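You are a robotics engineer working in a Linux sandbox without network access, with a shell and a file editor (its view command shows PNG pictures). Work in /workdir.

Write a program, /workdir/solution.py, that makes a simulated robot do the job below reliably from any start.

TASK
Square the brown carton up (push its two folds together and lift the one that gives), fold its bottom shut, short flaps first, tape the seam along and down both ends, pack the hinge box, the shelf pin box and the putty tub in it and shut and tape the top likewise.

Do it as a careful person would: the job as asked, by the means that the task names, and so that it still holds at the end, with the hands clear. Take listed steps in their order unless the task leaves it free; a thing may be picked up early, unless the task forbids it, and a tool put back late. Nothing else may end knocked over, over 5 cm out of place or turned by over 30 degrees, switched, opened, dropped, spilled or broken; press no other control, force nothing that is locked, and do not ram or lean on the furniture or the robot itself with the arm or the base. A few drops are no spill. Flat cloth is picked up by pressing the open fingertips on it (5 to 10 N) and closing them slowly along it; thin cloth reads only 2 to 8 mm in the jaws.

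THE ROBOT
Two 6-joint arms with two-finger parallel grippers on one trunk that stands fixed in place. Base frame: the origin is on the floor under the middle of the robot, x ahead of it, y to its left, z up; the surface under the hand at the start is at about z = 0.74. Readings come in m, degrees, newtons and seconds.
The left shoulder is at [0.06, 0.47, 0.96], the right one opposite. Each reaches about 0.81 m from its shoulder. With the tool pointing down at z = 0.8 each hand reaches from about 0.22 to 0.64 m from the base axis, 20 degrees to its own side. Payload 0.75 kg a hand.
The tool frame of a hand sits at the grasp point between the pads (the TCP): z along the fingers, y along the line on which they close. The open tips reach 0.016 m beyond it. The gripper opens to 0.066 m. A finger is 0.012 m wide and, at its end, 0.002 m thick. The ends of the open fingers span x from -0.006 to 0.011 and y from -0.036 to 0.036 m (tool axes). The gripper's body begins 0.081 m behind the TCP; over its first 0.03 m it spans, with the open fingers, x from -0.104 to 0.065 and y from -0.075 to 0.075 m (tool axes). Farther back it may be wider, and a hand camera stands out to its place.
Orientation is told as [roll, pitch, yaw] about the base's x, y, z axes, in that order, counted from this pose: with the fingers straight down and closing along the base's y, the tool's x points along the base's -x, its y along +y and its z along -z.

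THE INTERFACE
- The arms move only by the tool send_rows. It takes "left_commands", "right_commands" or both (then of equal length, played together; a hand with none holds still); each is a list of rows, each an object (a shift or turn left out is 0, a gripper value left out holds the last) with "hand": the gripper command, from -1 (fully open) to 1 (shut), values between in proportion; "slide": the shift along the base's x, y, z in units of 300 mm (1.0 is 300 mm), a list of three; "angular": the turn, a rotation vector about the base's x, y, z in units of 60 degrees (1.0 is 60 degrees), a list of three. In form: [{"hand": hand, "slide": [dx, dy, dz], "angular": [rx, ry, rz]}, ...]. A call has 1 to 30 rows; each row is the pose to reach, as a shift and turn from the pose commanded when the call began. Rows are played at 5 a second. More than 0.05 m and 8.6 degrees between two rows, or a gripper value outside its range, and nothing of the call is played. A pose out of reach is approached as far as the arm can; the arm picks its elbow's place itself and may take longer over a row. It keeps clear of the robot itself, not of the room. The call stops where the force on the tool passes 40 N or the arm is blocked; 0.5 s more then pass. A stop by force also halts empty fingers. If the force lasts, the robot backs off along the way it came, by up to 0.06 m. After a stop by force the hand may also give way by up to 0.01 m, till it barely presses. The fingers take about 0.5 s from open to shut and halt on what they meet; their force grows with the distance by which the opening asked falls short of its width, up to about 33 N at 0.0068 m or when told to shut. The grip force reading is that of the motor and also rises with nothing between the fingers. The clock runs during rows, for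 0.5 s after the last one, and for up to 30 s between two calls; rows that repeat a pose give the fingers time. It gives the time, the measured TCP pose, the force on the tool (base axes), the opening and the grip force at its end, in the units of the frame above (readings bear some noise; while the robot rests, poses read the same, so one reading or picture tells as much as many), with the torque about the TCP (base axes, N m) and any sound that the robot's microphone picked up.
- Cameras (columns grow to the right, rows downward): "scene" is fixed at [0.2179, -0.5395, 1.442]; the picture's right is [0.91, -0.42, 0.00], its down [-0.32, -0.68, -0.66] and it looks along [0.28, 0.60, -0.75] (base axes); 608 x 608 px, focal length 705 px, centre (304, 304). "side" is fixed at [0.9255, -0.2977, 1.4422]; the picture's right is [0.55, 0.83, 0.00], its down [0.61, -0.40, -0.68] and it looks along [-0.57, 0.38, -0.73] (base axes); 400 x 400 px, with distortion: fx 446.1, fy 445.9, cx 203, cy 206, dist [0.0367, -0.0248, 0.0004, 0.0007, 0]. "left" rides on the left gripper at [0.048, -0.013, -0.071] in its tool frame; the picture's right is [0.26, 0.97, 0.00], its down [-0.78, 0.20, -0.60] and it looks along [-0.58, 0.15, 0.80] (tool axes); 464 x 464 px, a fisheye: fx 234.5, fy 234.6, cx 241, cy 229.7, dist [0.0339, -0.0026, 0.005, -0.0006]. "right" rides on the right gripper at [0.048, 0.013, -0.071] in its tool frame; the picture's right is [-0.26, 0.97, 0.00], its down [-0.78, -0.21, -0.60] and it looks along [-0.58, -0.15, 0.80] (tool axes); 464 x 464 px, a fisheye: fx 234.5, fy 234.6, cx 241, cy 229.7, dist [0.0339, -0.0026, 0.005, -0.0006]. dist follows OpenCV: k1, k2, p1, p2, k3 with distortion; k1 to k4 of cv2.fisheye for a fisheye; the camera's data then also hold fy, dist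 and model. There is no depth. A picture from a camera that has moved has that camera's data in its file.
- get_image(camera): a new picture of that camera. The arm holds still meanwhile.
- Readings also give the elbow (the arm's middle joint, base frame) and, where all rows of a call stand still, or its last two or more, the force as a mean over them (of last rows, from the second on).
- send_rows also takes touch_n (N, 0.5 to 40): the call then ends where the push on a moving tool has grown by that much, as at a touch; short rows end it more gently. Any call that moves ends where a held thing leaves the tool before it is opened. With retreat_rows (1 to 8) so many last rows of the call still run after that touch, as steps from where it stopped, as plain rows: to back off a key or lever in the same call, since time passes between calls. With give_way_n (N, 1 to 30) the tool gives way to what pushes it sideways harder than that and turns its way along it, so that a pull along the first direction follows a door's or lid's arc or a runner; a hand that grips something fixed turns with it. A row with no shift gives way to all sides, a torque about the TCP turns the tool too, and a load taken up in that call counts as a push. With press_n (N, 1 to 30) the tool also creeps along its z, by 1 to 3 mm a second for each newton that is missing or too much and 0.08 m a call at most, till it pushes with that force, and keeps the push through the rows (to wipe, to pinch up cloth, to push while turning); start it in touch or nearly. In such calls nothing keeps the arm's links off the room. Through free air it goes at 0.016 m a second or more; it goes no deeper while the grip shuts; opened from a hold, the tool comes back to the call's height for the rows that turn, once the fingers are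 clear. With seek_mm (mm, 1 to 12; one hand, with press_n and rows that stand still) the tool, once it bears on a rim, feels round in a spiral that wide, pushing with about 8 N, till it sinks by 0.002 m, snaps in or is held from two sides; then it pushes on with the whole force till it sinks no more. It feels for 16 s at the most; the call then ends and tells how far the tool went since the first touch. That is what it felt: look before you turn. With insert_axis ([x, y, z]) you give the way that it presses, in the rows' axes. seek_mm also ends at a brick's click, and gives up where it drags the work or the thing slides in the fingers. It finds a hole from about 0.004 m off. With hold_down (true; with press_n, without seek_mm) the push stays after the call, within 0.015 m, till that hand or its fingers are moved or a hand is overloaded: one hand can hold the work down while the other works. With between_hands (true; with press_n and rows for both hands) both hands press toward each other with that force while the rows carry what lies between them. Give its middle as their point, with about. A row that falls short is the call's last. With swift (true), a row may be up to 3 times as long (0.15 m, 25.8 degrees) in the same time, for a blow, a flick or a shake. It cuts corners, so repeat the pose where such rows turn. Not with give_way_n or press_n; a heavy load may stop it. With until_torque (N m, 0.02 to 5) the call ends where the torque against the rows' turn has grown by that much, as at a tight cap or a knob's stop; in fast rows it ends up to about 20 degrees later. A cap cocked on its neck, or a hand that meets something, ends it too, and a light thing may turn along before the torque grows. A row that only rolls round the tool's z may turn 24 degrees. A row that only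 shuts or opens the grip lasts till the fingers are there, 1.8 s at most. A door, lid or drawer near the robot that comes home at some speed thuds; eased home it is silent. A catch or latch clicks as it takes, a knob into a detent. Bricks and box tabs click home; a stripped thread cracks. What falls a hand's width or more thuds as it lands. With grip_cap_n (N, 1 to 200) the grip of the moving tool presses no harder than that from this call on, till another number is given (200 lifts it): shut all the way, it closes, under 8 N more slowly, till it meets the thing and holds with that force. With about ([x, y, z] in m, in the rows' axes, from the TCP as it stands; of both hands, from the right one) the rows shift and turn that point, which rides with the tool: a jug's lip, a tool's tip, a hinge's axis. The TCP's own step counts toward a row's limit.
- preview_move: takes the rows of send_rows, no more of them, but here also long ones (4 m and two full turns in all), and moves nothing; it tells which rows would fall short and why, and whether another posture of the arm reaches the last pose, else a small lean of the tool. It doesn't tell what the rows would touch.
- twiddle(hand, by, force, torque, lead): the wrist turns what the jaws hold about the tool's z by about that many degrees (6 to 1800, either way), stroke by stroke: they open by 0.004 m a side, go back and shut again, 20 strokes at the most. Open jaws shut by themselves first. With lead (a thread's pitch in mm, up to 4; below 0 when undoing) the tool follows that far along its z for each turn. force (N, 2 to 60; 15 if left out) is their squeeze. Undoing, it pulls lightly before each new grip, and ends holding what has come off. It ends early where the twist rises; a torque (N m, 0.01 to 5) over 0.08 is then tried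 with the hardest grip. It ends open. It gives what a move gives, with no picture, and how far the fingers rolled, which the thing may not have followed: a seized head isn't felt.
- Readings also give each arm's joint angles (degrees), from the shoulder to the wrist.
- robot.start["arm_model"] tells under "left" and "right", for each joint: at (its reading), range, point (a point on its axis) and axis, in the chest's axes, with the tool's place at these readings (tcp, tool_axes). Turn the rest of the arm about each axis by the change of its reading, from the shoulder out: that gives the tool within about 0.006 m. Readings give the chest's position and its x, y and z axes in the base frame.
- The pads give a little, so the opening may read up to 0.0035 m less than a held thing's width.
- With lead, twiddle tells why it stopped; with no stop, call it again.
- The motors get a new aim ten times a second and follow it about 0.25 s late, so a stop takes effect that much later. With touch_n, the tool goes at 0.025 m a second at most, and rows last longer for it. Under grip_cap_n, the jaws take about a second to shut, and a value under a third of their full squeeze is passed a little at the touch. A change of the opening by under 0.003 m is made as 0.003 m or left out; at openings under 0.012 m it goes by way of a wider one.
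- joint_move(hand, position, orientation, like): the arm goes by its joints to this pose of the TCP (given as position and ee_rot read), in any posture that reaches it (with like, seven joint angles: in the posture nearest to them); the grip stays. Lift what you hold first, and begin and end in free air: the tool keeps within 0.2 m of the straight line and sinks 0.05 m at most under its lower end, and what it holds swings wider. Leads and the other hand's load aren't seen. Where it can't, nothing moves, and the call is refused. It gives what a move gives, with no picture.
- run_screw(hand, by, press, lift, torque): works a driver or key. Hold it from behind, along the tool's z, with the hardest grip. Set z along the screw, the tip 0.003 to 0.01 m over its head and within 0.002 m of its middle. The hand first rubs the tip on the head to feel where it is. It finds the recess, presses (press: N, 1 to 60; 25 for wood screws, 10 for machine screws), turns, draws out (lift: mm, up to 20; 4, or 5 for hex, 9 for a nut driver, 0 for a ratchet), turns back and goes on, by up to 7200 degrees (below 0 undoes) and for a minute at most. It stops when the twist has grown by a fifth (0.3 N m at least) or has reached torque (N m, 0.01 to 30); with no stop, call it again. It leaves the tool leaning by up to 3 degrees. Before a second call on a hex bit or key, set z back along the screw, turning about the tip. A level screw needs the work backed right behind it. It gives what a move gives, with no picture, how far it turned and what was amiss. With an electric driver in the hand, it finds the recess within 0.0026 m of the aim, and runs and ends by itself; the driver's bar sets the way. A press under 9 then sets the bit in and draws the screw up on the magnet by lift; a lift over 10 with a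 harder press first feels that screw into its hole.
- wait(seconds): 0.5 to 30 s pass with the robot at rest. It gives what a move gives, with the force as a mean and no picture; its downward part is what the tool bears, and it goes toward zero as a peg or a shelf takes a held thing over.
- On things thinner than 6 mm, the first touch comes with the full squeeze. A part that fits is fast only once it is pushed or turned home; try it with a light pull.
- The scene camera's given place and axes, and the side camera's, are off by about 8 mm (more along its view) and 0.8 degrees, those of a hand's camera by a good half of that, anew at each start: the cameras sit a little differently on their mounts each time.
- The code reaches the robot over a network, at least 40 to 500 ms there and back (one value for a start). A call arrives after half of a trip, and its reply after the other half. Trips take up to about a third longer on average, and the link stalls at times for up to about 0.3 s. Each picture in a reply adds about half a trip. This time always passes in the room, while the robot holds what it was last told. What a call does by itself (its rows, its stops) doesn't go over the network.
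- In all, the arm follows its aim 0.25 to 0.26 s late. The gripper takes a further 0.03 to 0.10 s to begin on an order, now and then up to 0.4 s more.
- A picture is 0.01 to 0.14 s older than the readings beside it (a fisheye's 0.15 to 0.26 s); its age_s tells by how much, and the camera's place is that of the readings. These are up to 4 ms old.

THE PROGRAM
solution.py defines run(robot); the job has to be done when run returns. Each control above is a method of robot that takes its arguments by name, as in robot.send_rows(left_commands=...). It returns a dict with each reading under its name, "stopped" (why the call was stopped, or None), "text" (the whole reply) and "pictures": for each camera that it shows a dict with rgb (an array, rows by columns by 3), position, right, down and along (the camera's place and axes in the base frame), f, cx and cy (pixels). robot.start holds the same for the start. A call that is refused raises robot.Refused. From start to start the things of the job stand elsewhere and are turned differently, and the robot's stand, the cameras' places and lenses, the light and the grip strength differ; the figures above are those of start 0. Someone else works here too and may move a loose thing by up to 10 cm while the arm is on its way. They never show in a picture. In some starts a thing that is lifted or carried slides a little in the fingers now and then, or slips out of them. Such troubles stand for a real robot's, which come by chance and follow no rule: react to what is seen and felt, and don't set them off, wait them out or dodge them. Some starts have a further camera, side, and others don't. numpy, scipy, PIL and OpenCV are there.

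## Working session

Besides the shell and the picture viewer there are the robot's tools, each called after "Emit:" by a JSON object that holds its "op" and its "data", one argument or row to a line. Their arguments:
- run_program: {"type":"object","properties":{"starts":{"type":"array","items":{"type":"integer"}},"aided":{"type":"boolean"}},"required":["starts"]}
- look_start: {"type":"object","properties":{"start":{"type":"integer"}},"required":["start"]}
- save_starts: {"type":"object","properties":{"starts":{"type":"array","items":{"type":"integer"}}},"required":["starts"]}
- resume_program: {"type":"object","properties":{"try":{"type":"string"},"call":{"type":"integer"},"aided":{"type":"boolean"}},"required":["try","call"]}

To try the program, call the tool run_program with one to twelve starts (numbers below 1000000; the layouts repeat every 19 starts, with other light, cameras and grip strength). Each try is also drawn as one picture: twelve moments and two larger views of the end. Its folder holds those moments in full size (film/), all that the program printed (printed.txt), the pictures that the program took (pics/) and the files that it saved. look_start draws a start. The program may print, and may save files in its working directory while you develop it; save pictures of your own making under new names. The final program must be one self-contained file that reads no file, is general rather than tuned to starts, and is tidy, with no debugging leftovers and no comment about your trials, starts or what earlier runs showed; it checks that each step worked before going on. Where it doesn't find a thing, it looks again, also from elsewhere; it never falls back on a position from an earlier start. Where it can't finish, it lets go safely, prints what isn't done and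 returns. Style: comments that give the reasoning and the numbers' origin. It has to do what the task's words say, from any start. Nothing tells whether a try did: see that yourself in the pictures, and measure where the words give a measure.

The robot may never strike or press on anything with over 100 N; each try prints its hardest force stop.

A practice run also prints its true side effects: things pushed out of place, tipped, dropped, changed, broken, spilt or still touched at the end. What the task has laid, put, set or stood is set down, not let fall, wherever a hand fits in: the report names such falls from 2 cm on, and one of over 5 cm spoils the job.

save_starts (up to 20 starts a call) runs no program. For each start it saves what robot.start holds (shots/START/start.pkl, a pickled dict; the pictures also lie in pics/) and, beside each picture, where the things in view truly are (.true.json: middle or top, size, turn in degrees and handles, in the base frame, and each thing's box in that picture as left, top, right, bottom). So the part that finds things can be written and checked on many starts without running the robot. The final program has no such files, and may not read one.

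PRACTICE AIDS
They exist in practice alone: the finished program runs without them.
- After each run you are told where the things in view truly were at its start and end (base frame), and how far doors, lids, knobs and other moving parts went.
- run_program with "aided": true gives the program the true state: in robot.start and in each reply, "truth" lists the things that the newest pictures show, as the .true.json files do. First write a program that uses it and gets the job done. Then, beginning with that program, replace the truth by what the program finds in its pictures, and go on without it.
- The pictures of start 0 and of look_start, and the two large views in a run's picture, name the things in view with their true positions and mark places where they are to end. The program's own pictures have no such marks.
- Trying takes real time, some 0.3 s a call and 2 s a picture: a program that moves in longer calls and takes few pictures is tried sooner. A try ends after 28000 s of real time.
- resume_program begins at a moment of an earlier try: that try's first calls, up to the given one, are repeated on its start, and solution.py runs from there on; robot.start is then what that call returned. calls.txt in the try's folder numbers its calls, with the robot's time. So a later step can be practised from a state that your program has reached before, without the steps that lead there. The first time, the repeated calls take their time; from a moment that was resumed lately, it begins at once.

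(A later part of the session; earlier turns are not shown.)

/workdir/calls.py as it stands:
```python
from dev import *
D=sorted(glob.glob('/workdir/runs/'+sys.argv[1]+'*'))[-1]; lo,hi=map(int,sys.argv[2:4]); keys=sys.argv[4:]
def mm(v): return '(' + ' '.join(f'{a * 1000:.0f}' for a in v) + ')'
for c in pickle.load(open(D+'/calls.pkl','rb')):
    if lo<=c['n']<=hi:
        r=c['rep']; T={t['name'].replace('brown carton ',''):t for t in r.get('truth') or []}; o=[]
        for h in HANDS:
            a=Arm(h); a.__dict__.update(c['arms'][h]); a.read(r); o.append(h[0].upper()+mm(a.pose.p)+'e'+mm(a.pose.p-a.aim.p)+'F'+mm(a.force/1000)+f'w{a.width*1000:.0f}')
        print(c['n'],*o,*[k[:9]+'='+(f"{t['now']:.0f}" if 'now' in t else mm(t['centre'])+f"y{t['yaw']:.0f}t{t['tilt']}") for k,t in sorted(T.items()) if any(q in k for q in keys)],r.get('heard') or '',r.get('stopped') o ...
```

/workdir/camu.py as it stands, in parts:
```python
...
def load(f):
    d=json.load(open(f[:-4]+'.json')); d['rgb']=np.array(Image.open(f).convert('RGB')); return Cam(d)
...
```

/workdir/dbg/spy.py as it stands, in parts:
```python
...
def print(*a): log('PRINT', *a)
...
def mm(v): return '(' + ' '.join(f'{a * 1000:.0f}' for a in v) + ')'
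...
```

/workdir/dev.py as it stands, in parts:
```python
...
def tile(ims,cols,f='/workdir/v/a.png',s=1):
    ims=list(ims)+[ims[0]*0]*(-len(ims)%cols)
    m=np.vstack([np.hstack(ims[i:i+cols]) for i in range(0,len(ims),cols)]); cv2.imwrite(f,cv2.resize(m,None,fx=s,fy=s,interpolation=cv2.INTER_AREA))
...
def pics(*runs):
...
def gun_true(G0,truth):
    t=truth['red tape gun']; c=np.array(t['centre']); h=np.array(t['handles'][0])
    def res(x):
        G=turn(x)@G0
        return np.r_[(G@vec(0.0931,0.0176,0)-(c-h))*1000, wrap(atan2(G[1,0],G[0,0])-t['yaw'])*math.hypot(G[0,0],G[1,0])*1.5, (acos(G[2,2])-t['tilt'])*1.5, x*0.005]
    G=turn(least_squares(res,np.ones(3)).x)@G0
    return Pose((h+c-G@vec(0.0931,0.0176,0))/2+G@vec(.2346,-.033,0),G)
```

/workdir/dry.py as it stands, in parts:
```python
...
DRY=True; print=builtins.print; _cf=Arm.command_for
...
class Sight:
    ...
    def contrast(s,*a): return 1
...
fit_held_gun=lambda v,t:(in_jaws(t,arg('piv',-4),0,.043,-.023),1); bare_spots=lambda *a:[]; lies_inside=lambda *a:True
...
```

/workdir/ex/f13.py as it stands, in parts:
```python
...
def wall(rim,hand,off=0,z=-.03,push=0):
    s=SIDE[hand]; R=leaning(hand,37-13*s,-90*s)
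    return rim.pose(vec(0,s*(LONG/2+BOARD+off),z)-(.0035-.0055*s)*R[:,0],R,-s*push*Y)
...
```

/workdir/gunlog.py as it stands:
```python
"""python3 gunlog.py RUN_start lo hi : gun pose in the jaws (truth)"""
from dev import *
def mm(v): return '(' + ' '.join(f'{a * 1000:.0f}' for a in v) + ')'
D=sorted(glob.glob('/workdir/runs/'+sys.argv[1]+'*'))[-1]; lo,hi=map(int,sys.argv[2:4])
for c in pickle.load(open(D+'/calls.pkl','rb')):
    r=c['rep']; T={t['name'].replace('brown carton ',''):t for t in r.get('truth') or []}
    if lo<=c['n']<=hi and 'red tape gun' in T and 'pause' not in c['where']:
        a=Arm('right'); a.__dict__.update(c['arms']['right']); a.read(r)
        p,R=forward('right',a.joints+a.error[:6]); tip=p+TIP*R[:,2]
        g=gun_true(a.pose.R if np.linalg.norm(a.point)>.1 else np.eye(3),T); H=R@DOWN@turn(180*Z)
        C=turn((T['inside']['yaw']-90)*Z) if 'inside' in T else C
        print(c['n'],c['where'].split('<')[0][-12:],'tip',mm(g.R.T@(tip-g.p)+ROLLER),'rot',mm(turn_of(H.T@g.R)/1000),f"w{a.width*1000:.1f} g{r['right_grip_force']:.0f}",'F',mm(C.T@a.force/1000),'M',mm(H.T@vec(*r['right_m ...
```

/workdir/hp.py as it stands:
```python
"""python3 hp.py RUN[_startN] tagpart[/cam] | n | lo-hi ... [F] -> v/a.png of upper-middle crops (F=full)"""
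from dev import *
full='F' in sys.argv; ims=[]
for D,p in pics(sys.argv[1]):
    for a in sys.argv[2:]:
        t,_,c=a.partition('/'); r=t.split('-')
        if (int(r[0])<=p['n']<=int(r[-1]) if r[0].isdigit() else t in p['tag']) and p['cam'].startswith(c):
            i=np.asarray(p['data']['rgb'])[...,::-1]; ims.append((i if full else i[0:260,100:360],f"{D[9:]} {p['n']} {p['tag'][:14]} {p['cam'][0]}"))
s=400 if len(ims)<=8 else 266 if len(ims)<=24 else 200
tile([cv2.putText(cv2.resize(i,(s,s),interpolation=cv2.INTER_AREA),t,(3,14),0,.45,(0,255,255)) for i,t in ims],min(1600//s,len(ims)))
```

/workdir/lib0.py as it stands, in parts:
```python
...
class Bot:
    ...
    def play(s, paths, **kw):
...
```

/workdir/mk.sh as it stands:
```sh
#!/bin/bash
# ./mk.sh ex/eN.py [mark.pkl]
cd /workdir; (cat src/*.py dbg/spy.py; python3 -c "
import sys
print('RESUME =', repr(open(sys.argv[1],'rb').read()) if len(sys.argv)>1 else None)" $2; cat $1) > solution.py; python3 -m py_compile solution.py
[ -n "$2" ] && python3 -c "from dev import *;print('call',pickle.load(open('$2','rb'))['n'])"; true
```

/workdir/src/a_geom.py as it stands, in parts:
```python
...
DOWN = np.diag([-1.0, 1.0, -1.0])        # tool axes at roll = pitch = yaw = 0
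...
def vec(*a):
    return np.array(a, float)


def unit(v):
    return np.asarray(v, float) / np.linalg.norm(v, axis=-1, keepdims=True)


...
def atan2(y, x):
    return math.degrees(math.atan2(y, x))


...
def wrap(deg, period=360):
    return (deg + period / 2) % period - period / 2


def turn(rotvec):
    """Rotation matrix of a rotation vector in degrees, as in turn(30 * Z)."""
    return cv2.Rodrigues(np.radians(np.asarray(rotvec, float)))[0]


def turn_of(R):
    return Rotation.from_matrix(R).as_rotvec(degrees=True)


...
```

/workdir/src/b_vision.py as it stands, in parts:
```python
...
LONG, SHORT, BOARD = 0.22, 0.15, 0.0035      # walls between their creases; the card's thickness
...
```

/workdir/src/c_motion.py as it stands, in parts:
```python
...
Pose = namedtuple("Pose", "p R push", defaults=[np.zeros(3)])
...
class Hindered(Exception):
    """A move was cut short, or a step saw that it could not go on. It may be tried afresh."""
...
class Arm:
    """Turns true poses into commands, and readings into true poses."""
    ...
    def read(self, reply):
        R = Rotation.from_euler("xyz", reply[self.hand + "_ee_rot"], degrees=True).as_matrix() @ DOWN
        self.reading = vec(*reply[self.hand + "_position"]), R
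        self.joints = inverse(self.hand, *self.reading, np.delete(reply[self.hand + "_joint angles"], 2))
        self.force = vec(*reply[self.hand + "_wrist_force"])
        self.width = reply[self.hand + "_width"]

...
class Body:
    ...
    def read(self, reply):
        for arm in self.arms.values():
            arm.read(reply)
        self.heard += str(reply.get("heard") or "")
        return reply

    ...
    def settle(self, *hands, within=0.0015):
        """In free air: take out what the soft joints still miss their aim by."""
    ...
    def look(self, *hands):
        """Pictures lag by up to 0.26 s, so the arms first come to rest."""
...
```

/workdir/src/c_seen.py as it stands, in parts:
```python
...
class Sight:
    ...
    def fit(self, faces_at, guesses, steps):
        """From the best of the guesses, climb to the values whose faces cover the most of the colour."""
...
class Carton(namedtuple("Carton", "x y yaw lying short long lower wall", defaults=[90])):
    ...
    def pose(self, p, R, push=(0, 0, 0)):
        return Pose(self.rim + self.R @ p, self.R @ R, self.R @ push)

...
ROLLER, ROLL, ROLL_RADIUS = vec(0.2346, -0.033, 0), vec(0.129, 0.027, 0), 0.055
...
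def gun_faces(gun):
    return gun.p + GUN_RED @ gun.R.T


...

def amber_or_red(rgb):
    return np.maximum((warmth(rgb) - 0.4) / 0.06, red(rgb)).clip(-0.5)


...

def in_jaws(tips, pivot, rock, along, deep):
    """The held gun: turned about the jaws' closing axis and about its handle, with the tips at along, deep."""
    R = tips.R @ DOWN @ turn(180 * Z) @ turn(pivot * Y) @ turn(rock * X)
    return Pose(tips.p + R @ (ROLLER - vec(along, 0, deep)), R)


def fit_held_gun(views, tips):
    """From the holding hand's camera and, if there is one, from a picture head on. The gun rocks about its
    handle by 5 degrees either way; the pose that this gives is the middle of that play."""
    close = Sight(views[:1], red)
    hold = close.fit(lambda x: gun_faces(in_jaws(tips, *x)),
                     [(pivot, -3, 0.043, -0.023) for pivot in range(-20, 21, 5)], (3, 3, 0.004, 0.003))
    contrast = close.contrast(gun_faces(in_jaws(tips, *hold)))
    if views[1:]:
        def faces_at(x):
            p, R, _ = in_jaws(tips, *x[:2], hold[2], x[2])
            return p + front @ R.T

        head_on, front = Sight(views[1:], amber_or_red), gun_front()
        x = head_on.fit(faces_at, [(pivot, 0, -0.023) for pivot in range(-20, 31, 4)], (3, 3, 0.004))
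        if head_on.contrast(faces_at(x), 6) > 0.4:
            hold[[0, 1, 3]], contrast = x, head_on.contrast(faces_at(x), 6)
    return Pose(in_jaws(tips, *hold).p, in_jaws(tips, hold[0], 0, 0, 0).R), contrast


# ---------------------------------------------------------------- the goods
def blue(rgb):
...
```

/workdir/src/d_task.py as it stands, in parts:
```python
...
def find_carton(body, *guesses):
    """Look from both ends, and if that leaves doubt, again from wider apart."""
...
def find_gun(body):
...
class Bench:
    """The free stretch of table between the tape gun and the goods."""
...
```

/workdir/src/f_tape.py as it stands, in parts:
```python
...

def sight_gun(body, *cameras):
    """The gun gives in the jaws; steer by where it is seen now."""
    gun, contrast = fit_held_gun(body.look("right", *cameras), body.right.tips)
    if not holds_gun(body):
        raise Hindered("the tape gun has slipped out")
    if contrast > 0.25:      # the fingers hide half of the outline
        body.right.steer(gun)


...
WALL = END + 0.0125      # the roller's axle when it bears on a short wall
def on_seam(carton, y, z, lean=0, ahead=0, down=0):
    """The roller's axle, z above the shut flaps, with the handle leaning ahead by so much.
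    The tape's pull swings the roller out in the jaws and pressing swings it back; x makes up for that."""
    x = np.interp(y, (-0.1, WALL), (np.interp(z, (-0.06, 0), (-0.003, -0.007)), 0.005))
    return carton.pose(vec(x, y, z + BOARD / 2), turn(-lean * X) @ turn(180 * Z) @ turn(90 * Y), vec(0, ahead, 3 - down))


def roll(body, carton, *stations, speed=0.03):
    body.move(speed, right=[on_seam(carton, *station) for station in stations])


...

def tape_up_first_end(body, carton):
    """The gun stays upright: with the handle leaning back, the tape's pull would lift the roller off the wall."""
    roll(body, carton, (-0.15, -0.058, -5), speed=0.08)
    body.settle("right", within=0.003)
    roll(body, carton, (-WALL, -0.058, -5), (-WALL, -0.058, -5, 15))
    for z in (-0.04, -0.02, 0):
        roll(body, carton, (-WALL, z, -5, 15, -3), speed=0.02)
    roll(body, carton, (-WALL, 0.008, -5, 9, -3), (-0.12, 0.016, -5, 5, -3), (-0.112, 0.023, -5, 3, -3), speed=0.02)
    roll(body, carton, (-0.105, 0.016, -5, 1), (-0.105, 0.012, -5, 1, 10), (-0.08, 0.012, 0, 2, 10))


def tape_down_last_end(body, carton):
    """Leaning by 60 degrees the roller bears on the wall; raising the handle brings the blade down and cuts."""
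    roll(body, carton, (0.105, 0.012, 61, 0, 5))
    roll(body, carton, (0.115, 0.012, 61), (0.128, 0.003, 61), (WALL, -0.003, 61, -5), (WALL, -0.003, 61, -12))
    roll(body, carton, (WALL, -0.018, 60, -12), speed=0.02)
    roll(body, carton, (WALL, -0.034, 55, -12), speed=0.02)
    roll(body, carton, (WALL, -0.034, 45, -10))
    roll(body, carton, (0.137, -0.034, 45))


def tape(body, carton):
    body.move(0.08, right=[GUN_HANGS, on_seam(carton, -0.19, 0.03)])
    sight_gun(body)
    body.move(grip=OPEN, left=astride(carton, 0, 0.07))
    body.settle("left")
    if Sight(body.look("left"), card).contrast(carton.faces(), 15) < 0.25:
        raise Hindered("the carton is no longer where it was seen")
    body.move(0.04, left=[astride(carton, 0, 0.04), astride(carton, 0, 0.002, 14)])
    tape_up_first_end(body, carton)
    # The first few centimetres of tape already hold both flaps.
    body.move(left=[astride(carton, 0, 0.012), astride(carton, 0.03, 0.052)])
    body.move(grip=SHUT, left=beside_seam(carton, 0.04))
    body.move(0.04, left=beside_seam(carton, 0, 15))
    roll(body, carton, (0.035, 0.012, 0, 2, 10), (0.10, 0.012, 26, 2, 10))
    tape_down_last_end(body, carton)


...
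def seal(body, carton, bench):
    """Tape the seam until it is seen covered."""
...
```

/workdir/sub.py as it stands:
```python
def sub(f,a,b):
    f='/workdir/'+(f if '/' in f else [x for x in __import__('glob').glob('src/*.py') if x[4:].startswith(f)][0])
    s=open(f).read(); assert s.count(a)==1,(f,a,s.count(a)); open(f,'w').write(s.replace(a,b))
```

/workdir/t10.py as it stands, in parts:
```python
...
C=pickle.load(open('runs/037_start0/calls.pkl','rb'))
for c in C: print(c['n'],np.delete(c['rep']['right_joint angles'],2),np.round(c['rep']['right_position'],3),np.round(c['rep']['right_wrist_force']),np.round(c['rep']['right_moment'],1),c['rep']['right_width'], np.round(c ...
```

```bash
cd /workdir
python3 - <<'E'
from sub import sub
s=open('src/c_seen.py').read()
a=s.index('def amber_or_red'); b=s.index('def in_jaws'); s=s[:a]+s[b:]
a=s.index('def fit_held_gun'); b=s.index('# ---------------------------------------------------------------- the goods')
s=s[:a]+'''def fit_held_gun(view, tips):
    """The gun rocks about its handle by 5 degrees either way; the axes that this gives are the middle of that play."""
    sight = Sight([view], red)
    hold = sight.fit(lambda x: gun_faces(in_jaws(tips, *x)),
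                     [(pivot, -3, 0.043, -0.023) for pivot in range(-20, 21, 5)], (3, 3, 0.004, 0.003))
    gun = in_jaws(tips, *hold)
    return Pose(gun.p, in_jaws(tips, hold[0], 0, 0, 0).R), sight.contrast(gun_faces(gun))


'''+s[b:]
open('src/c_seen.py','w').write(s)
sub('f_','def sight_gun(body, *cameras):','def sight_gun(body):')
sub('f_','fit_held_gun(body.look("right", *cameras), body.right.tips)','fit_held_gun(*body.look("right"), body.right.tips)')
sub('f_','''    """The roller's axle, z above the shut flaps, with the handle leaning ahead by so much.
    The tape's pull swings the roller out in the jaws and pressing swings it back; x makes up for that."""
    x = np.interp(y, (-0.1, WALL), (np.interp(z, (-0.06, 0), (-0.003, -0.007)), 0.005))
    return carton.pose(vec(x, y, z + BOARD / 2), turn(-lean * X) @ turn(180 * Z) @ turn(90 * Y), vec(0, ahead, 3 - down))
''','''    """The roller's axle, z above the shut flaps, with the handle leaning ahead by so much. The jaws hold only
    0.2 N m against a sideways swing; headed 4 degrees to the left, the wall's push cancels that of the tape's pull."""
    R = turn(-lean * X) @ turn(184 * Z) @ turn(90 * Y)
    return carton.pose(vec(0.002, y, z + BOARD / 2), R, vec(0, ahead, 3 - down))
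''')
s=open('src/f_tape.py').read()
a=s.index('def tape_up_first_end'); b=s.index('def tape_down_last_end')
s=s[:a]+'''def tape_up_first_end(body, carton):
    """The gun stays upright: with the handle leaning back, the tape's pull would lift the roller off the wall.
    It presses there with 4 N, under which the wrist and the jaws let the roller trail by 35 mm."""
    roll(body, carton, (-0.145, -0.052, -4), speed=0.08)
    body.settle("right", within=0.003)
    roll(body, carton, (-WALL, -0.052, -4), (0.035 - WALL, -0.052, -4, 4))
    for z in (-0.04, -0.02, 0):
        roll(body, carton, (0.035 - WALL, z, -4, 4, -3), speed=0.02)
    roll(body, carton, (0.018 - WALL, 0.008, -4, 4, -3), (-0.114, 0.016, -4, 4, -3), (-0.11, 0.023, -4, 3, -3), speed=0.02)
    roll(body, carton, (-0.1, 0.016, -4, 1), (-0.1, 0.012, -4, 1, 8))
    roll(body, carton, (-0.07, 0.012, 0, 2, 8))


'''+s[b:]
s=s.replace('(0.035, 0.012, 0, 2, 10), (0.10, 0.012, 26, 2, 10))','(0.035, 0.012, 0, 2, 8))\n    roll(body, carton, (0.10, 0.012, 26, 2, 8))')
open('src/f_tape.py','w').write(s)
E
cat > ex/g3.py <<'E'
_tu = tape_up_first_end; N = [0]
def tape_up_first_end(b, c):
    _tu(b, c); N[0] += 1
_td = tape_down_last_end
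def tape_down_last_end(b, c):
    if N[0] == 1: raise Hindered('test')
    _td(b, c)
def main(b):
    c = M['c'] if DRY else find_carton(b, M['c'])
    bench = Bench.__new__(Bench); bench.gun = find_gun(b); bench.left_edge = .27
    seal(b, c, bench)
E
./mk.sh ex/g3.py runs/054_start5/mark_126.pkl && python3 dry.py | tail -30
```

```text
call 126
<130> take_gun:4<seal:5 R lim5 4
<131> take_gun:9<seal:5 R lim5 5
<132> grip:1<take_gun:11 R lim5 8
<133> seal:8<main:3 R lim5 7, R lim6 9, Rgun/table 2
<134> seal:8<main:3 Rgun/table 6
Backing off: test
<156> lay_gun_down:11<seal:11 R lim6 4, Rgun/table 6
<157> lay_gun_down:11<seal:11 R lim6 3, R lim5 -7, Rgun/table 2
<158> grip:1<leave_gun:2 R lim5 -7
<159> leave_gun:4<seal:12 R lim5 -8
time 101 calls 162
```

Emit:
{"op": "resume_program", "data": {
  "try": "054_start5",
  "call": 126,
  "aided": true
}}

```text
start 5: the program ran to its end; ended at 413 s after 65 calls; force stops 0; side effects: return carton front bottom is still touched; picture: runs/058_start5/film.png
truly, at the start (base frame, m): hinge box middle [0.45, 0.321, 0.77], turned -87.0 degrees; brown carton inside top [0.395, -0.131, 0.818], turned 87.0 degrees; shelf pin box middle [0.361, 0.31, 0.767], turned -79.0 degrees; putty tub middle [0.276, 0.3, 0.772], turned -83.0 degrees; returns board middle [0.365, 0.311, 0.746], turned -83.0 degrees; brown carton left top flap middle [0.263, -0.158, 0.748], turned to 0.0 degrees (shut 90.0, open 0.0); brown carton front top flap middle [0.262, -0.123, 0.742], turned to 0.0 degrees (shut 90.0, open 0.0); brown carton right wall middle [0.361, 0.057, 0.744], turned to 2.0 degrees (shut 90.0, open 0.0); brown carton left wall middle [0.348, -0.163, 0.748], turned to 2.0 degrees (shut 90.0, open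 0.0); brown carton right top flap middle [0.276, 0.062, 0.744], turned to -0.0 degrees (shut 90.0, open 0.0); brown carton back top flap middle [0.27, 0.027, 0.751], turned to 0.0 degrees (shut 90.0, open 0.0); brown carton back wall middle [0.359, 0.022, 0.751], turned to 178.0 degrees (shut 90.0, open 0.0); brown carton back bottom flap middle [0.448, 0.016, 0.751], turned to 0.0 degrees (shut 90.0, open 0.0); brown carton left bottom flap middle [0.433, -0.168, 0.748], turned to 0.0 degrees (shut 90.0, open 0.0); brown carton front bottom flap middle [0.439, -0.133, 0.742], turned to 0.0 degrees (shut 90.0, open 0.0); red tape gun middle [0.438, -0.333, 0.769], turned 5.0 degrees
truly, at the end (base frame, m): brown carton middle [0.423, 0.32, 0.987], turned 143.0 degrees; hinge box middle [0.45, 0.321, 0.77], turned -87.0 degrees; brown carton inside top [0.377, 0.246, 1.004], turned 143.0 degrees; shelf pin box middle [0.361, 0.31, 0.767], turned -79.0 degrees; putty tub middle [0.276, 0.3, 0.772], turned -83.0 degrees; brown carton front bottom flap middle [0.403, 0.27, 1.02], turned to 90.1 degrees (shut 90.0, open 0.0); brown carton right bottom flap middle [0.323, 0.286, 1.034], turned to 89.8 degrees (shut 90.0, open 0.0); brown carton back bottom flap middle [0.352, 0.217, 0.998], turned to 90.1 degrees (shut 90.0, open 0.0); brown carton right wall middle [0.289, 0.329, 1.007], turned to 89.9 degrees (shut 90.0, open 0.0); brown carton left bottom flap middle [0.432, 0.204, 0.978], turned to 89.8 degrees (shut 90.0, open 0.0); brown carton back wall middle [0.321, 0.214, 0.943], turned to 90.1 degrees (shut 90.0, open 0.0); brown carton front top flap middle [0.414, 0.361, 0.909], turned to 0.1 degrees (shut 90.0, open 0.0); brown carton left wall middle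 [0.455, 0.205, 0.923], turned to 89.9 degrees (shut 90.0, open 0.0); brown carton right top flap middle [0.281, 0.368, 0.932], turned to 0.0 degrees (shut 90.0, open 0.0); brown carton back top flap middle [0.313, 0.255, 0.865], turned to 1.0 degrees (shut 90.0, open 0.0); brown carton left top flap middle [0.447, 0.244, 0.848], turned to -0.0 degrees (shut 90.0, open 0.0)
truly, parts that move: brown carton left top flap turns from 90 (shut) to 0 (open) degrees: 0 at the start, 0 to 0 on the way, -0 at the end; brown carton front top flap turns from 90 (shut) to 0 (open) degrees: 0 at the start, -0.1 to 0.2 on the way, 0.1 at the end; brown carton right wall turns from 90 (shut) to 0 (open) degrees: 2 at the start, 2 to 90 on the way, 89.9 at the end; brown carton left wall turns from 90 (shut) to 0 (open) degrees: 2 at the start, 2 to 90 on the way, 89.9 at the end; brown carton right top flap turns from 90 (shut) to 0 (open) degrees: -0 at the start, -0 to -0 on the way, 0 at the end; brown carton back top flap turns from 90 (shut) to 0 (open) degrees: 0 at the start, 0 to 1.2 on the way, 1 at the end; brown carton back wall turns from 90 (shut) to 0 (open) degrees: 178 at the start, 90 to 178 on the way, 90.1 at the end; brown carton back bottom flap turns from 90 (shut) to 0 (open) degrees: 0 at the start, 0 to 90.3 on the way, 90.1 at the end
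[191] EXC Unfinished('the carton is not to be made out') ['main:1532', 'seal:1291', 'find_carton:805']
```

```bash
cd /workdir && cut -c1-150 runs/058*/log.txt | head -75
```

```text
[130] main:1 (387 -8) 39  s85 l50 w90 err(-2 0 -1) q0.75 BB=49 FB=50 LB=87 RB=87
[133] find_gun:3 (580 -371) 4 q0.81 err(-3 -0 0)
[136] find_gun:3 (581 -370) 5 q0.82 err(-3 1 -0)
[140] take_gun:5 (581 -370) 5 q0.80 err(-2 1 -0)
[148]     tape:2 gun moved (2 -3 -16) q0.60 err(-2 -7 -6)
[155]   roll (-145 -52) (-4 -145 -55) -5 slip (-1 -3 -1) jaw(-5 -4 -1)(42 -5 -25) head9 tilt1 
[156]   roll (-91 -52) (2 -126 -66) 4 slip (2 -24 -5) jaw(-4 -3 6)(40 -5 -25) head7 tilt-0 
[157]   roll (-91 -40) (7 -127 -51) 5 slip (4 -25 -5) jaw(-3 -3 6)(41 -6 -25) head6 tilt1 
[158]   roll (-91 -20) (4 -126 -31) 5 slip (3 -23 -5) jaw(-5 -3 5)(40 -5 -25) head8 tilt1 
[159]   roll (-91 0) (5 -127 -11) 5 slip (4 -25 -5) jaw(-5 -3 6)(40 -5 -25) head8 tilt1 rip
[160]   roll (-110 23) (8 -98 18) -5 slip (9 -5 -4) jaw(-2 -2 0)(41 -6 -24) head6 tilt3 
[161]   roll (-100 12) (3 -90 12) -8 slip (5 1 -2) jaw(-1 -3 -1)(41 -6 -24) head4 tilt2 rip
[162]   roll (-70 12) (-6 -59 11) -3 slip (-5 1 -2) jaw(-3 -5 -1)(40 -5 -25) head7 tilt-1 rip
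[166]   roll (35 12) (-6 45 11) -3 slip (-5 -1 -2) jaw(-3 -5 -1)(40 -5 -25) head6 tilt-1 rip, rip, rip
[167]   roll (100 12) (-7 87 10) 30 slip (-8 -9 -2) jaw(-1 -6 1)(37 -4 -25) head4 tilt-4 rip, rip
[167] PRINT Backing off: test
[169]   roll (-170 75) (-8 -171 70) -1 slip (-5 -4 -2) jaw(-1 -6 -0)(40 -6 -24) head4 tilt-2 snap
[174]     lay_gun_down:10 gun moved (1 -3 4) q0.60 err(-1 -5 -5)
[183] seal:13 (358 192) 48  s0 l0 w90 err(-16 24 -5) q0.06 
[187] seal:13 (359 227) 53  s0 l0 w90 err(-12 10 -0) q0.09 
[191] seal:13 (371 271) 56  s0 l0 w90 err(-1 4 3) q0.10 
[191] EXC Unfinished('the carton is not to be made out') ['main:1532', 'seal:1291', 'find_carton:805']
```

```bash
cd /workdir && python3 calls.py 058 162 173 inside | cut -c1-220; python3 hp.py 058 180-183 F; python3 -c "
import cv2,numpy as np,glob
f=sorted(glob.glob('runs/058_start5/film/*'))
a=cv2.imread('v/a.png'); b=[cv2.resize(cv2.imread(x),(400,400)) for x in f[-4::3]]
cv2.imwrite('v/a.png',np.hstack([a]+b))"
```

```text
Traceback (most recent call last):
  File "/workdir/calls.py", line 9, in <module>
    print(c['n'],*o,*[k[:9]+'='+(f"{t['now']:.0f}" if 'now' in t else mm(t['centre'])+f"y{t['yaw']:.0f}t{t['tilt']}") for k,t in sorted(T.items()) if any(q in k for q in keys)],r.get('heard') or '',r.get('stopped') or '')
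                                                                         ~^^^^^^^^^^
KeyError: 'centre'
```

View /workdir/v/a.png

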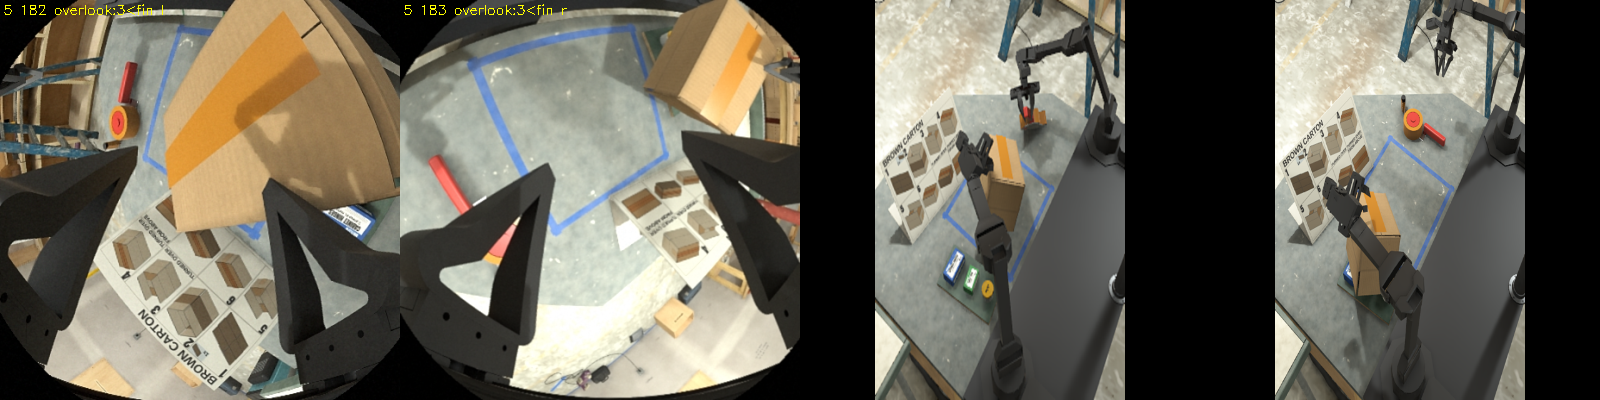

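```bash
cd /workdir && cat > t20.py <<'E'
from dev import *
for D,lo,hi in ('058_start5',163,171),('053_start6',262,276),('054_start5',153,167):
  out=[]
  for c in pickle.load(open('runs/'+D+'/calls.pkl','rb')):
    if lo<=c['n']<=hi:
        r=c['rep']; a=Arm('left'); a.__dict__.update(c['arms']['left']); a.read(r)
        t=[t for t in r['truth'] if 'inside' in t['name']]
        if t: C=turn((t[0]['yaw']-90)*Z); out.append(f"{c['n']} {(C.T@(a.pose.p-t[0]['top'])*1000).round(1)} F{(C.T@a.force).round()}")
  print(D,*out,sep='; ')
E
python3 t20.py | tr -s ' '
```

```text
058_start5; 163 [-1.1 29.3 63.6] F[-1. -8. -0.]; 164 [60.7 40.7 55. ] F[-0. -1. 3.]; 165 [62.7 45. 9.4] F[ 3. 6. 21.]; 166 [62.6 45. 9.4] F[ 2. 7. 20.]; 167 [62.6 45. 9.4] F[ 2. 7. 20.]; 168 [62.5 44.8 9.2] F[ 2. 5. 20.]; 169 [62.6 44.9 9.2] F[ 1. 5. 19.]; 170 [58.8 37.5 36. ] F[-1. -1. -4.]; 171 [58.5 37.4 35.6] F[-0. -2. -4.]
053_start6; 262 [59.4 42.6 53.2] F[-1. -1. 1.]; 263 [60.2 48.4 8.6] F[ 2. 6. 20.]; 264 [60. 48.4 8.5] F[ 2. 7. 18.]; 265 [59.9 48.5 8.5] F[ 2. 7. 20.]; 266 [59.9 48.4 8.6] F[ 2. 7. 19.]; 267 [59.8 48.4 9. ] F[-0. 2. 16.]; 268 [59.8 48.3 9. ] F[-0. 4. 17.]; 269 [59.8 48.2 9. ] F[-0. 4. 17.]; 270 [59.8 48.1 9. ] F[-1. 3. 16.]; 271 [59.8 48.1 9. ] F[ 1. 4. 17.]; 272 [59.7 49.5 9. ] F[ 1. 5. 18.]; 273 [59.7 49.5 9. ] F[ 0. 4. 18.]; 274 [59.7 49.5 9. ] F[-0. 4. 18.]; 275 [60.3 45.9 91.9] F[ 0. -1. -3.]; 276 [60.4 45.9 92.9] F[-0. -1. -3.]
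054_start5; 153 [62.3 4. 52.2] F[-1. 1. 1.]; 154 [60.9 5.6 9.4] F[ 1. 2. 17.]; 155 [61.8 5.7 9.4] F[ 6. 10. 18.]; 156 [61.9 5.7 9.4] F[ 6. 9. 18.]; 157 [61.1 5.2 9. ] F[ 3. 8. 19.]; 158 [60.7 5.5 9.1] F[ 1. 4. 19.]; 159 [60.8 5.4 9.1] F[ 1. 6. 17.]; 160 [60.8 5.3 9.1] F[ 2. 4. 18.]; 161 [61.6 4.9 9.1] F[ 2. 2. 17.]; 162 [60.4 5. 9. ] F[ 2. 6. 19.]; 163 [60.7 5.5 9.4] F[ 1. 4. 17.]; 164 [60.7 4.8 9.4] F[ 0. 4. 18.]; 165 [60.7 4.8 9.2] F[-0. 4. 18.]; 166 [65.3 4.8 92.8] F[-0. -0. -4.]; 167 [65.3 4.8 94. ] F[-0. -0. -3.]
```

```bash
cd /workdir && python3 - <<'E'
from dev import *
P=[p for D,p in pics('058') if p['cam']=='left']
ims=[cv2.resize(np.ascontiguousarray(p['data']['rgb'][175:255,280:360,::-1]),(480,480),interpolation=cv2.INTER_CUBIC) for p in (P[0],P[-3],P[-1])]
tile(ims,3)
for c in pickle.load(open('runs/058_start5/calls.pkl','rb')):
    if c['n'] in (165,169,170,180,184,188):
        r=c['rep']; a=Arm('left'); a.__dict__.update(c['arms']['left']); a.read(r)
        T={t['name'].replace('brown carton ',''):vec(*t.get('centre',t.get('top'))) for t in r['truth']}
        try:
            ex=unit(T['brown carton']-T['back wall']); ey=unit(T['right wall']-T['left wall']); C=np.stack([ex,ey,np.cross(ex,ey)],1)
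            print(c['n'],(C.T@(a.pose.p+a.width/2*a.pose.R[:,1]-T['inside'])*1000).round(1),(C.T@a.pose.R[:,2]).round(2),a.width,r['left_grip_force'])
        except KeyError as e: print(c['n'],e)
E
```

```text
165 [63.1 44.5  9.4] [-0.55 -0.43 -0.72] 0.0 21.4
169 [63.  44.4  9.2] [-0.55 -0.43 -0.72] 0.0 21.8
170 [63.7 45.4  8.3] [-0.71 -0.57 -0.42] 0.0 21.6
180 [62.9 44.8  9.5] [-0.71 -0.57 -0.42] 0.066 0.1
184 [62.2 44.2  9.9] [-0.7  -0.57 -0.42] 0.066 0.2
188 [62.6 44.7  9.1] [-0.71 -0.57 -0.42] 0.066 0.1
```

View /workdir/v/a.png

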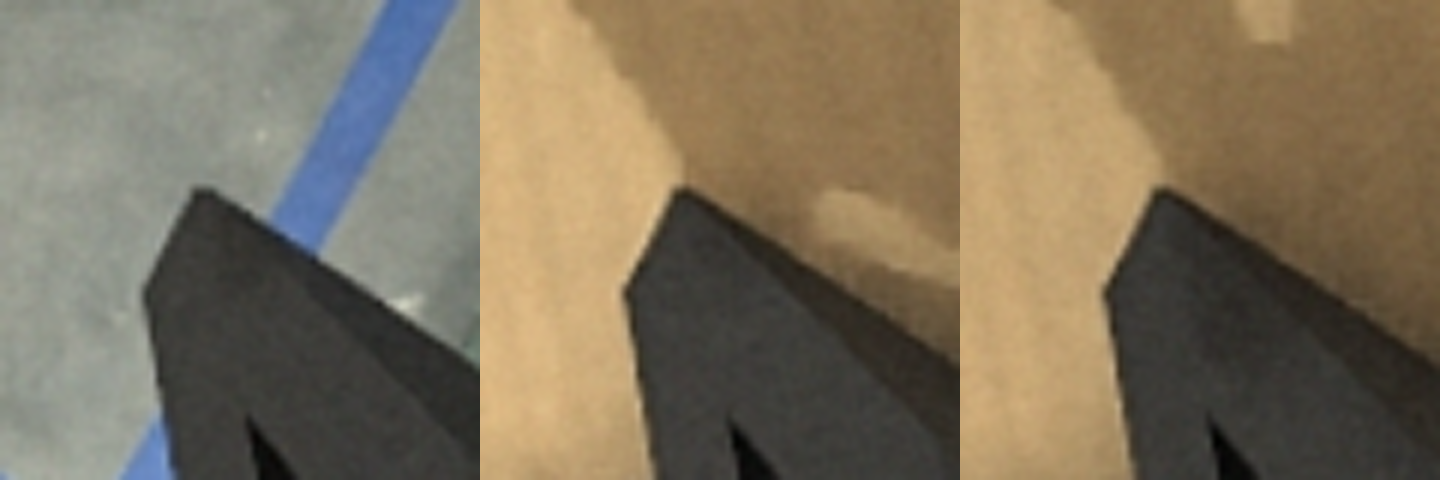

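```bash
cd /workdir
python3 - <<'E'
from dev import *
for c in pickle.load(open('runs/047_start1/calls.pkl','rb')):
    if 100<c['n']<140:
        r=c['rep']; a=Arm('left'); a.__dict__.update(c['arms']['left']); a.read(r)
        T={t['name'].replace('brown carton ',''):t for t in r['truth']}
        t=T['inside']; C=turn((t['yaw']-90)*Z)
        if a.pose.p[2]<1.02: print(c['n'],(C.T@(a.pose.p-t['top'])*1000).round().astype(int),'miss',((a.pose.p-a.aim[0])*1000).round().astype(int),(C.T@a.force).round().astype(int),a.width,t['top'],[T.get(k+' bottom flap',{}).get('now') for k in ('front','back')])
E
```

```text
110 [-1  0 84] miss [0 0 0] [1 5 1] 0.0658 [0.383, -0.035, 0.911] [50.4, 50.4]
111 [ 2  3 11] miss [-1  3 -5] [ 1  1 15] 0.0648 [0.383, -0.036, 0.911] [89.9, 90.3]
113 [ 2  3 10] miss [-1  3 -6] [ 0  2 17] 0.0648 [0.383, -0.036, 0.911] [90.3, 90.3]
114 [ 2  3 10] miss [-1  3 -6] [ 1  2 16] 0.0648 [0.383, -0.036, 0.911] [90.3, 90.3]
115 [ 2  3 10] miss [-1  3 -6] [ 1  1 16] 0.0648 [0.383, -0.036, 0.911] [90.3, 90.3]
116 [ 2  3 10] miss [-1  3 -6] [ 1  2 16] 0.0648 [0.383, -0.036, 0.911] [90.3, 90.3]
117 [ 2  3 10] miss [-1  3 -6] [ 1  2 17] 0.0648 [0.383, -0.036, 0.911] [90.3, 90.3]
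118 [ 2  3 10] miss [-1  3 -6] [ 2  3 17] 0.0648 [0.383, -0.036, 0.911] [90.3, 90.3]
119 [ 2  3 10] miss [-1  3 -6] [ 0  2 16] 0.0648 [0.383, -0.036, 0.911] [90.3, 90.3]
120 [ 2  3 10] miss [ 0  3 -6] [ 0  1 15] 0.0648 [0.383, -0.036, 0.911] [90.3, 90.3]
121 [ 1 31 60] miss [ 0  1 -6] [-1 -8  0] 0.0658 [0.383, -0.036, 0.911] [90.3, 90.3]
122 [64 43 53] miss [ 0  3 -1] [0 0 2] 0.0 [0.383, -0.036, 0.911] [90.3, 90.3]
123 [65 47  8] miss [-2  6 -6] [ 2  8 19] 0.0 [0.383, -0.036, 0.911] [90.3, 90.3]
124 [65 47  8] miss [-2  6 -6] [ 2  8 20] 0.0 [0.383, -0.036, 0.911] [90.3, 90.3]
125 [65 47  8] miss [-2  6 -6] [ 0  7 20] 0.0 [0.383, -0.036, 0.911] [90.3, 90.3]
126 [65 47  8] miss [-1  5 -6] [ 1  4 17] 0.0 [0.384, -0.037, 0.911] [90.3, 90.3]
127 [65 47  7] miss [-1  5 -7] [ 0  4 17] 0.0 [0.384, -0.037, 0.911] [90.3, 90.3]
128 [65 46  7] miss [-1  5 -7] [-1  4 16] 0.0 [0.384, -0.037, 0.911] [90.3, 90.3]
129 [65 46  7] miss [-1  5 -7] [ 0  5 18] 0.0 [0.384, -0.037, 0.911] [90.3, 90.3]
130 [65 46  8] miss [-1  5 -6] [ 0  7 16] 0.0 [0.384, -0.037, 0.911] [90.3, 90.3]
131 [41 26 56] miss [ 1  1 -6] [ 0 -2 -4] 0.066 [0.392, -0.011, 0.943] [90.3, 90.3]
132 [41 27 57] miss [ 1  1 -4] [ 1 -2 -3] 0.066 [0.393, -0.011, 0.944] [90.3, 90.3]
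133 [41 27 59] miss [ 1  1 -1] [ 0 -2 -2] 0.066 [0.393, -0.011, 0.945] [90.2, 90.2]
134 [40 25 59] miss [ 2  1 -1] [ 0 -2 -3] 0.066 [0.393, -0.01, 0.945] [90.2, 90.2]
135 [40 25 60] miss [2 1 0] [ 0 -2 -2] 0.066 [0.393, -0.01, 0.945] [90.2, 90.2]
136 [41 25 59] miss [1 1 0] [ 1 -2 -2] 0.066 [0.393, -0.01, 0.946] [90.2, 90.2]
137 [41 25 60] miss [2 1 1] [ 0 -3 -3] 0.066 [0.393, -0.01, 0.946] [90.2, 90.2]
```

```bash
cd /workdir && python3 gunlog.py 058 155 167 | cut -c1-120; python3 gunlog.py 053_start6 254 271 | cut -c1-120; python3 - <<'E'
from dev import *
P=[p for D,p in pics('058') if p['cam']=='right']
tile([cv2.resize(np.ascontiguousarray(p['data']['rgb'][0:200,264:464,::-1]),(400,400),interpolation=cv2.INTER_CUBIC) for p in P[-3:-1]],2)
E
```

```text
155 _first_end:3 tip (42 -5 -25) rot (-5 -4 -1) w21.8 g28 F (0 1 -1) M (8 -9 -7) 
156 _first_end:5 tip (40 -5 -25) rot (-4 -3 6) w22.8 g28 F (6 -5 -8) M (-10 8 68) 
157 _first_end:7 tip (41 -6 -25) rot (-3 -3 6) w22.7 g28 F (2 -3 -10) M (-7 19 68) 
158 _first_end:7 tip (40 -5 -25) rot (-5 -3 5) w22.8 g28 F (1 -3 -10) M (2 21 65) 
159 _first_end:7 tip (40 -5 -25) rot (-5 -3 6) w22.9 g28 F (1 -4 -10) M (-3 18 69) rip
160 _first_end:8 tip (41 -6 -24) rot (-2 -2 0) w21.7 g28 F (2 -2 -9) M (-5 17 -6) 
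161 _first_end:9 tip (41 -6 -24) rot (-1 -3 -1) w21.8 g28 F (2 -1 7) M (10 -12 -41) rip
162 first_end:10 tip (40 -5 -25) rot (-3 -5 -1) w21.8 g28 F (-5 -2 4) M (-7 5 -28) rip
163 tape:10 tip (40 -6 -25) rot (-1 -5 -2) w21.8 g28 F (-3 -2 4) M (-1 13 -28) 
164 tape:11 tip (40 -7 -24) rot (1 -5 -1) w21.8 g28 F (-2 -2 3) M (-3 15 -26) 
165 tape:12 tip (40 -4 -25) rot (-4 -5 -2) w21.8 g28 F (-2 -1 3) M (-3 15 -26) 
166 tape:13 tip (40 -5 -25) rot (-3 -5 -1) w21.8 g28 F (-4 -4 7) M (-7 -15 -27) rip, rip, rip
167 tape:14 tip (37 -4 -25) rot (-1 -6 1) w21.8 g28 F (-3 -5 5) M (-20 1 63) rip, rip
254 _first_end:2 tip (46 -0 -19) rot (-1 -4 0) w21.7 g33 F (1 -1 -1) M (-1 -12 3) 
255 _first_end:4 tip (45 -0 -19) rot (-1 -2 7) w23.2 g33 F (5 -5 -7) M (-5 18 83) 
256 _first_end:6 tip (44 -1 -19) rot (1 -0 8) w23.2 g33 F (1 -6 -10) M (-17 -3 92) rip
257 _first_end:6 tip (45 -0 -19) rot (-1 -1 8) w23.2 g33 F (1 -5 -10) M (-12 26 94) rip
258 _first_end:6 tip (44 -1 -19) rot (1 -0 8) w23.2 g33 F (2 -6 -10) M (-13 26 96) rip
259 _first_end:7 tip (44 -1 -20) rot (-0 -0 0) w21.7 g33 F (2 -0 -10) M (-3 14 -1) 
260 _first_end:8 tip (43 -1 -20) rot (2 -1 -1) w21.7 g33 F (-2 -2 6) M (1 2 -36) rip
261 tape:10 tip (43 0 -20) rot (-0 -2 -1) w21.7 g33 F (-3 -1 6) M (2 -4 -34) 
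262 tape:11 tip (43 -0 -20) rot (-0 -2 -1) w21.7 g32 F (-2 -2 6) M (1 3 -31) 
263 tape:12 tip (43 -1 -20) rot (1 -2 -1) w21.7 g33 F (-2 -2 6) M (2 -3 -29) 
264 tape:13 tip (42 -0 -19) rot (0 -7 1) w21.7 g33 F (-3 -4 8) M (-22 7 70) rip, rip, rip, rip
265 tape:13 tip (42 -0 -18) rot (1 -7 1) w21.7 g33 F (-3 -4 8) M (-12 4 80) rip
266 n_last_end:2 tip (41 0 -18) rot (1 -8 2) w21.7 g32 F (-5 -6 2) M (-29 -4 45) 
267 n_last_end:3 tip (41 -1 -17) rot (3 -12 -5) w22.9 g33 F (1 6 -2) M (-6 -14 -92) rip
268 n_last_end:4 tip (40 -0 -17) rot (2 -13 -5) w22.6 g33 F (-0 6 -1) M (-5 -15 -94) rip
269 n_last_end:5 tip (40 -1 -18) rot (4 -12 -5) w22.6 g33 F (4 10 -5) M (-4 -23 -88) 
270 n_last_end:6 tip (40 -0 -18) rot (2 -12 -5) w22.6 g33 F (5 11 -6) M (27 -21 -50) snap
271 n_last_end:7 tip (40 -1 -17) rot (2 -11 -6) w22.6 g33 F (-6 -6 -2) M (29 0 -23) 
```

View /workdir/v/a.png

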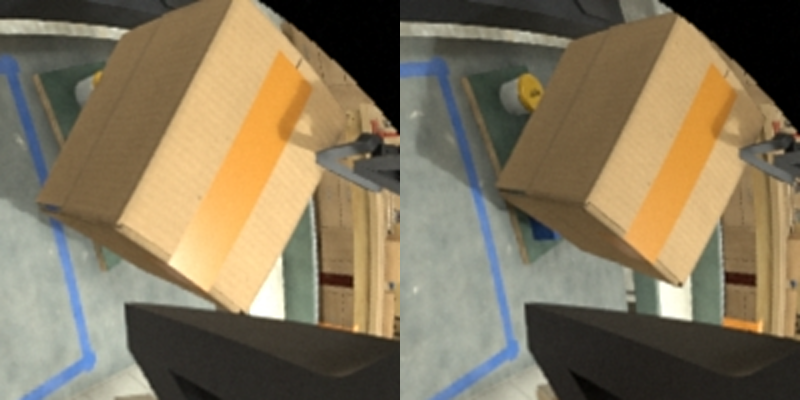

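```bash
cd /workdir && cat > t21.py <<'E'
from dev import *
for D in sorted(glob.glob('runs/*/calls.pkl')):
  if not sys.argv[1]<=D[5:8]<=sys.argv[2]: continue
  out=[]
  try: C_=pickle.load(open(D,'rb'))
  except Exception as e: continue
  for c in C_:
    r=c['rep']; T={t['name'].replace('brown carton ',''):t for t in r.get('truth') or []}
    if 'red tape gun' not in T or 'inside' not in T or not .018<r['right_width']<.028: continue
    a=Arm('right'); a.__dict__.update(c['arms']['right']); a.read(r)
    if np.linalg.norm(a.point)<.1: continue
    tip=a.tips; g=gun_true(a.pose.R,T); H=tip.R@DOWN@turn(180*Z); C=turn(wrap(T['inside']['yaw']-90,180)*Z)
    top=vec(*T['inside']['top'][:2],.9187 if T['inside']['top'][2]>.9 else .8447)
    p=C.T@(g.p-top); G=C.T@g.R
    if -.131<p[1]<-.12 and p[2]<0:
        grip=g.p+g.R@((g.R.T@(tip.p-g.p))*(1,0,0)+(0,.033,0)); com=g.p+g.R@(vec(.12,.015,0)-ROLLER)
        M=(H.T@vec(*r['right_moment']))[2]; N=(M-3*(C.T@(com-grip))[1])/(grip-g.p)[2]
        if abs(p[0])<.017 and N>1: out.append(f"x{p[0]*1000:.0f} z{p[2]*1000:.0f} l{atan2(-G[1,0],-G[2,0]):.0f} t{turn_of(H.T@g.R)[2]:.0f} M{M*100:.0f} N{N:.1f}"+'*'*(r.get('heard') or '').count('rip')); gf=r['right_grip_force']; tp=(g.R.T@(tip.p-g.p)+ROLLER)*1000
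  if out: print(D[5:15],f'g{gf:.0f}',tp.round()[::2],' | '.join(out[:9]))
E
python3 t21.py 030 058
```

```text
030_start0 g33 [ 45. -24.] x-2 z-95 l-2 t-176 M51 N2.9
032_start0 g33 [ 44. -23.] x4 z-56 l1 t1 M22 N1.4 | x2 z-45 l1 t1 M34 N2.0 | x-1 z-27 l1 t1 M37 N2.2 | x-1 z-5 l1 t1 M34 N2.0 | x-3 z-2 l1 t1 M27 N1.7
033_start0 g33 [ 44. -23.] x3 z-57 l3 t2 M60 N3.4 | x8 z-32 l3 t2 M58 N3.3*
034_start0 g33 [ 42. -22.] x2 z-69 l3 t1 M61 N3.5 | x5 z-45 l3 t2 M62 N3.5 | x5 z-21 l3 t2 M65 N3.7 | x5 z-6 l3 t2 M66 N3.7 | x7 z-5 l4 t3 M68 N3.8* | x4 z-6 l4 t2 M51 N3.0 | x5 z-7 l3 t3 M34 N2.1 | x7 z-7 l9 t5 M90 N5.1 | x7 z-8 l16 t11 M104 N5.9
035_start0 g33 [ 43. -23.] x2 z-69 l3 t1 M58 N3.3 | x7 z-46 l3 t2 M64 N3.6 | x7 z-21 l3 t2 M67 N3.8 | x7 z-6 l3 t2 M63 N3.5
036_start0 g33 [ 41. -23.] x1 z-78 l-26 t2 M82 N4.9 | x3 z-55 l-25 t3 M81 N4.8 | x4 z-31 l-24 t3 M91 N5.4* | x-2 z-15 l6 t2 M62 N3.6
037_start0 g33 [ 45. -24.] x-0 z-77 l-31 t2 M78 N4.9 | x1 z-58 l-29 t4 M82 N5.0 | x4 z-34 l-29 t3 M87 N5.4*
047_start1 g33 [ 43. -24.] x7 z-82 l-28 t4 M72 N4.2
048_start1 g33 [ 41. -23.] x-3 z-85 l-28 t5 M83 N4.9
049_start1 g32 [ 30. -19.] x-4 z-31 l-34 t12 M43 N2.2* | x-9 z-23 l17 t12 M107 N5.8*
050_start1 g33 [ 34. -20.] x-3 z-73 l0 t2 M81 N4.2 | x-0 z-55 l1 t3 M80 N4.2 | x-2 z-34 l1 t3 M79 N4.2* | x-7 z-13 l0 t2 M79 N4.2* | x-7 z-4 l-0 t3 M60 N3.2
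053_start6 g33 [ 44. -19.] x-3 z-68 l4 t7 M83 N4.6 | x-1 z-51 l4 t8 M92 N5.1* | x-3 z-30 l5 t8 M94 N5.2* | x-3 z-10 l4 t8 M96 N5.3*
054_start5 g28 [ 41. -26.] x9 z-69 l5 t7 M78 N4.4 | x8 z-49 l5 t8 M82 N4.5* | x12 z-29 l6 t8 M76 N4.3* | x11 z-9 l5 t8 M73 N4.1*
054_start7 g33 [ 44. -20.] x7 z-68 l5 t8 M80 N4.5 | x8 z-52 l6 t10 M95 N5.3* | x6 z-32 l6 t9 M91 N5.1* | x4 z-13 l7 t10 M96 N5.4*
054_start8 g24 [ 42. -23.] x-9 z-61 l3 t6 M50 N2.9 | x-4 z-44 l4 t8 M55 N3.2 | x-3 z-25 l4 t8 M55 N3.2 | x-11 z-4 l3 t8 M49 N2.9
055_start5 g28 [ 42. -36.] x12 z-70 l4 t8 M102 N5.6 | x8 z-52 l5 t9 M101 N5.6* | x6 z-33 l5 t10 M104 N5.7* | x5 z-14 l5 t10 M106 N5.8*
057_start5 g28 [ 29. -23.] x-3 z-79 l-3 t0 M44 N2.4 | x-9 z-80 l0 t2 M68 N3.6 | x-6 z-82 l2 t5 M70 N3.7 | x-7 z-82 l2 t5 M68 N3.6 | x-2 z-81 l-3 t1 M45 N2.4 | x-6 z-83 l-0 t2 M67 N3.5 | x-4 z-85 l2 t5 M70 N3.7 | x-4 z-85 l2 t5 M66 N3.5 | x-4 z-82 l-3 t1 M49 N2.6
058_start5 g28 [ 40. -25.] x2 z-64 l4 t6 M68 N3.8 | x7 z-50 l5 t6 M68 N3.8 | x4 z-30 l5 t5 M65 N3.6 | x5 z-10 l5 t6 M69 N3.8*
```

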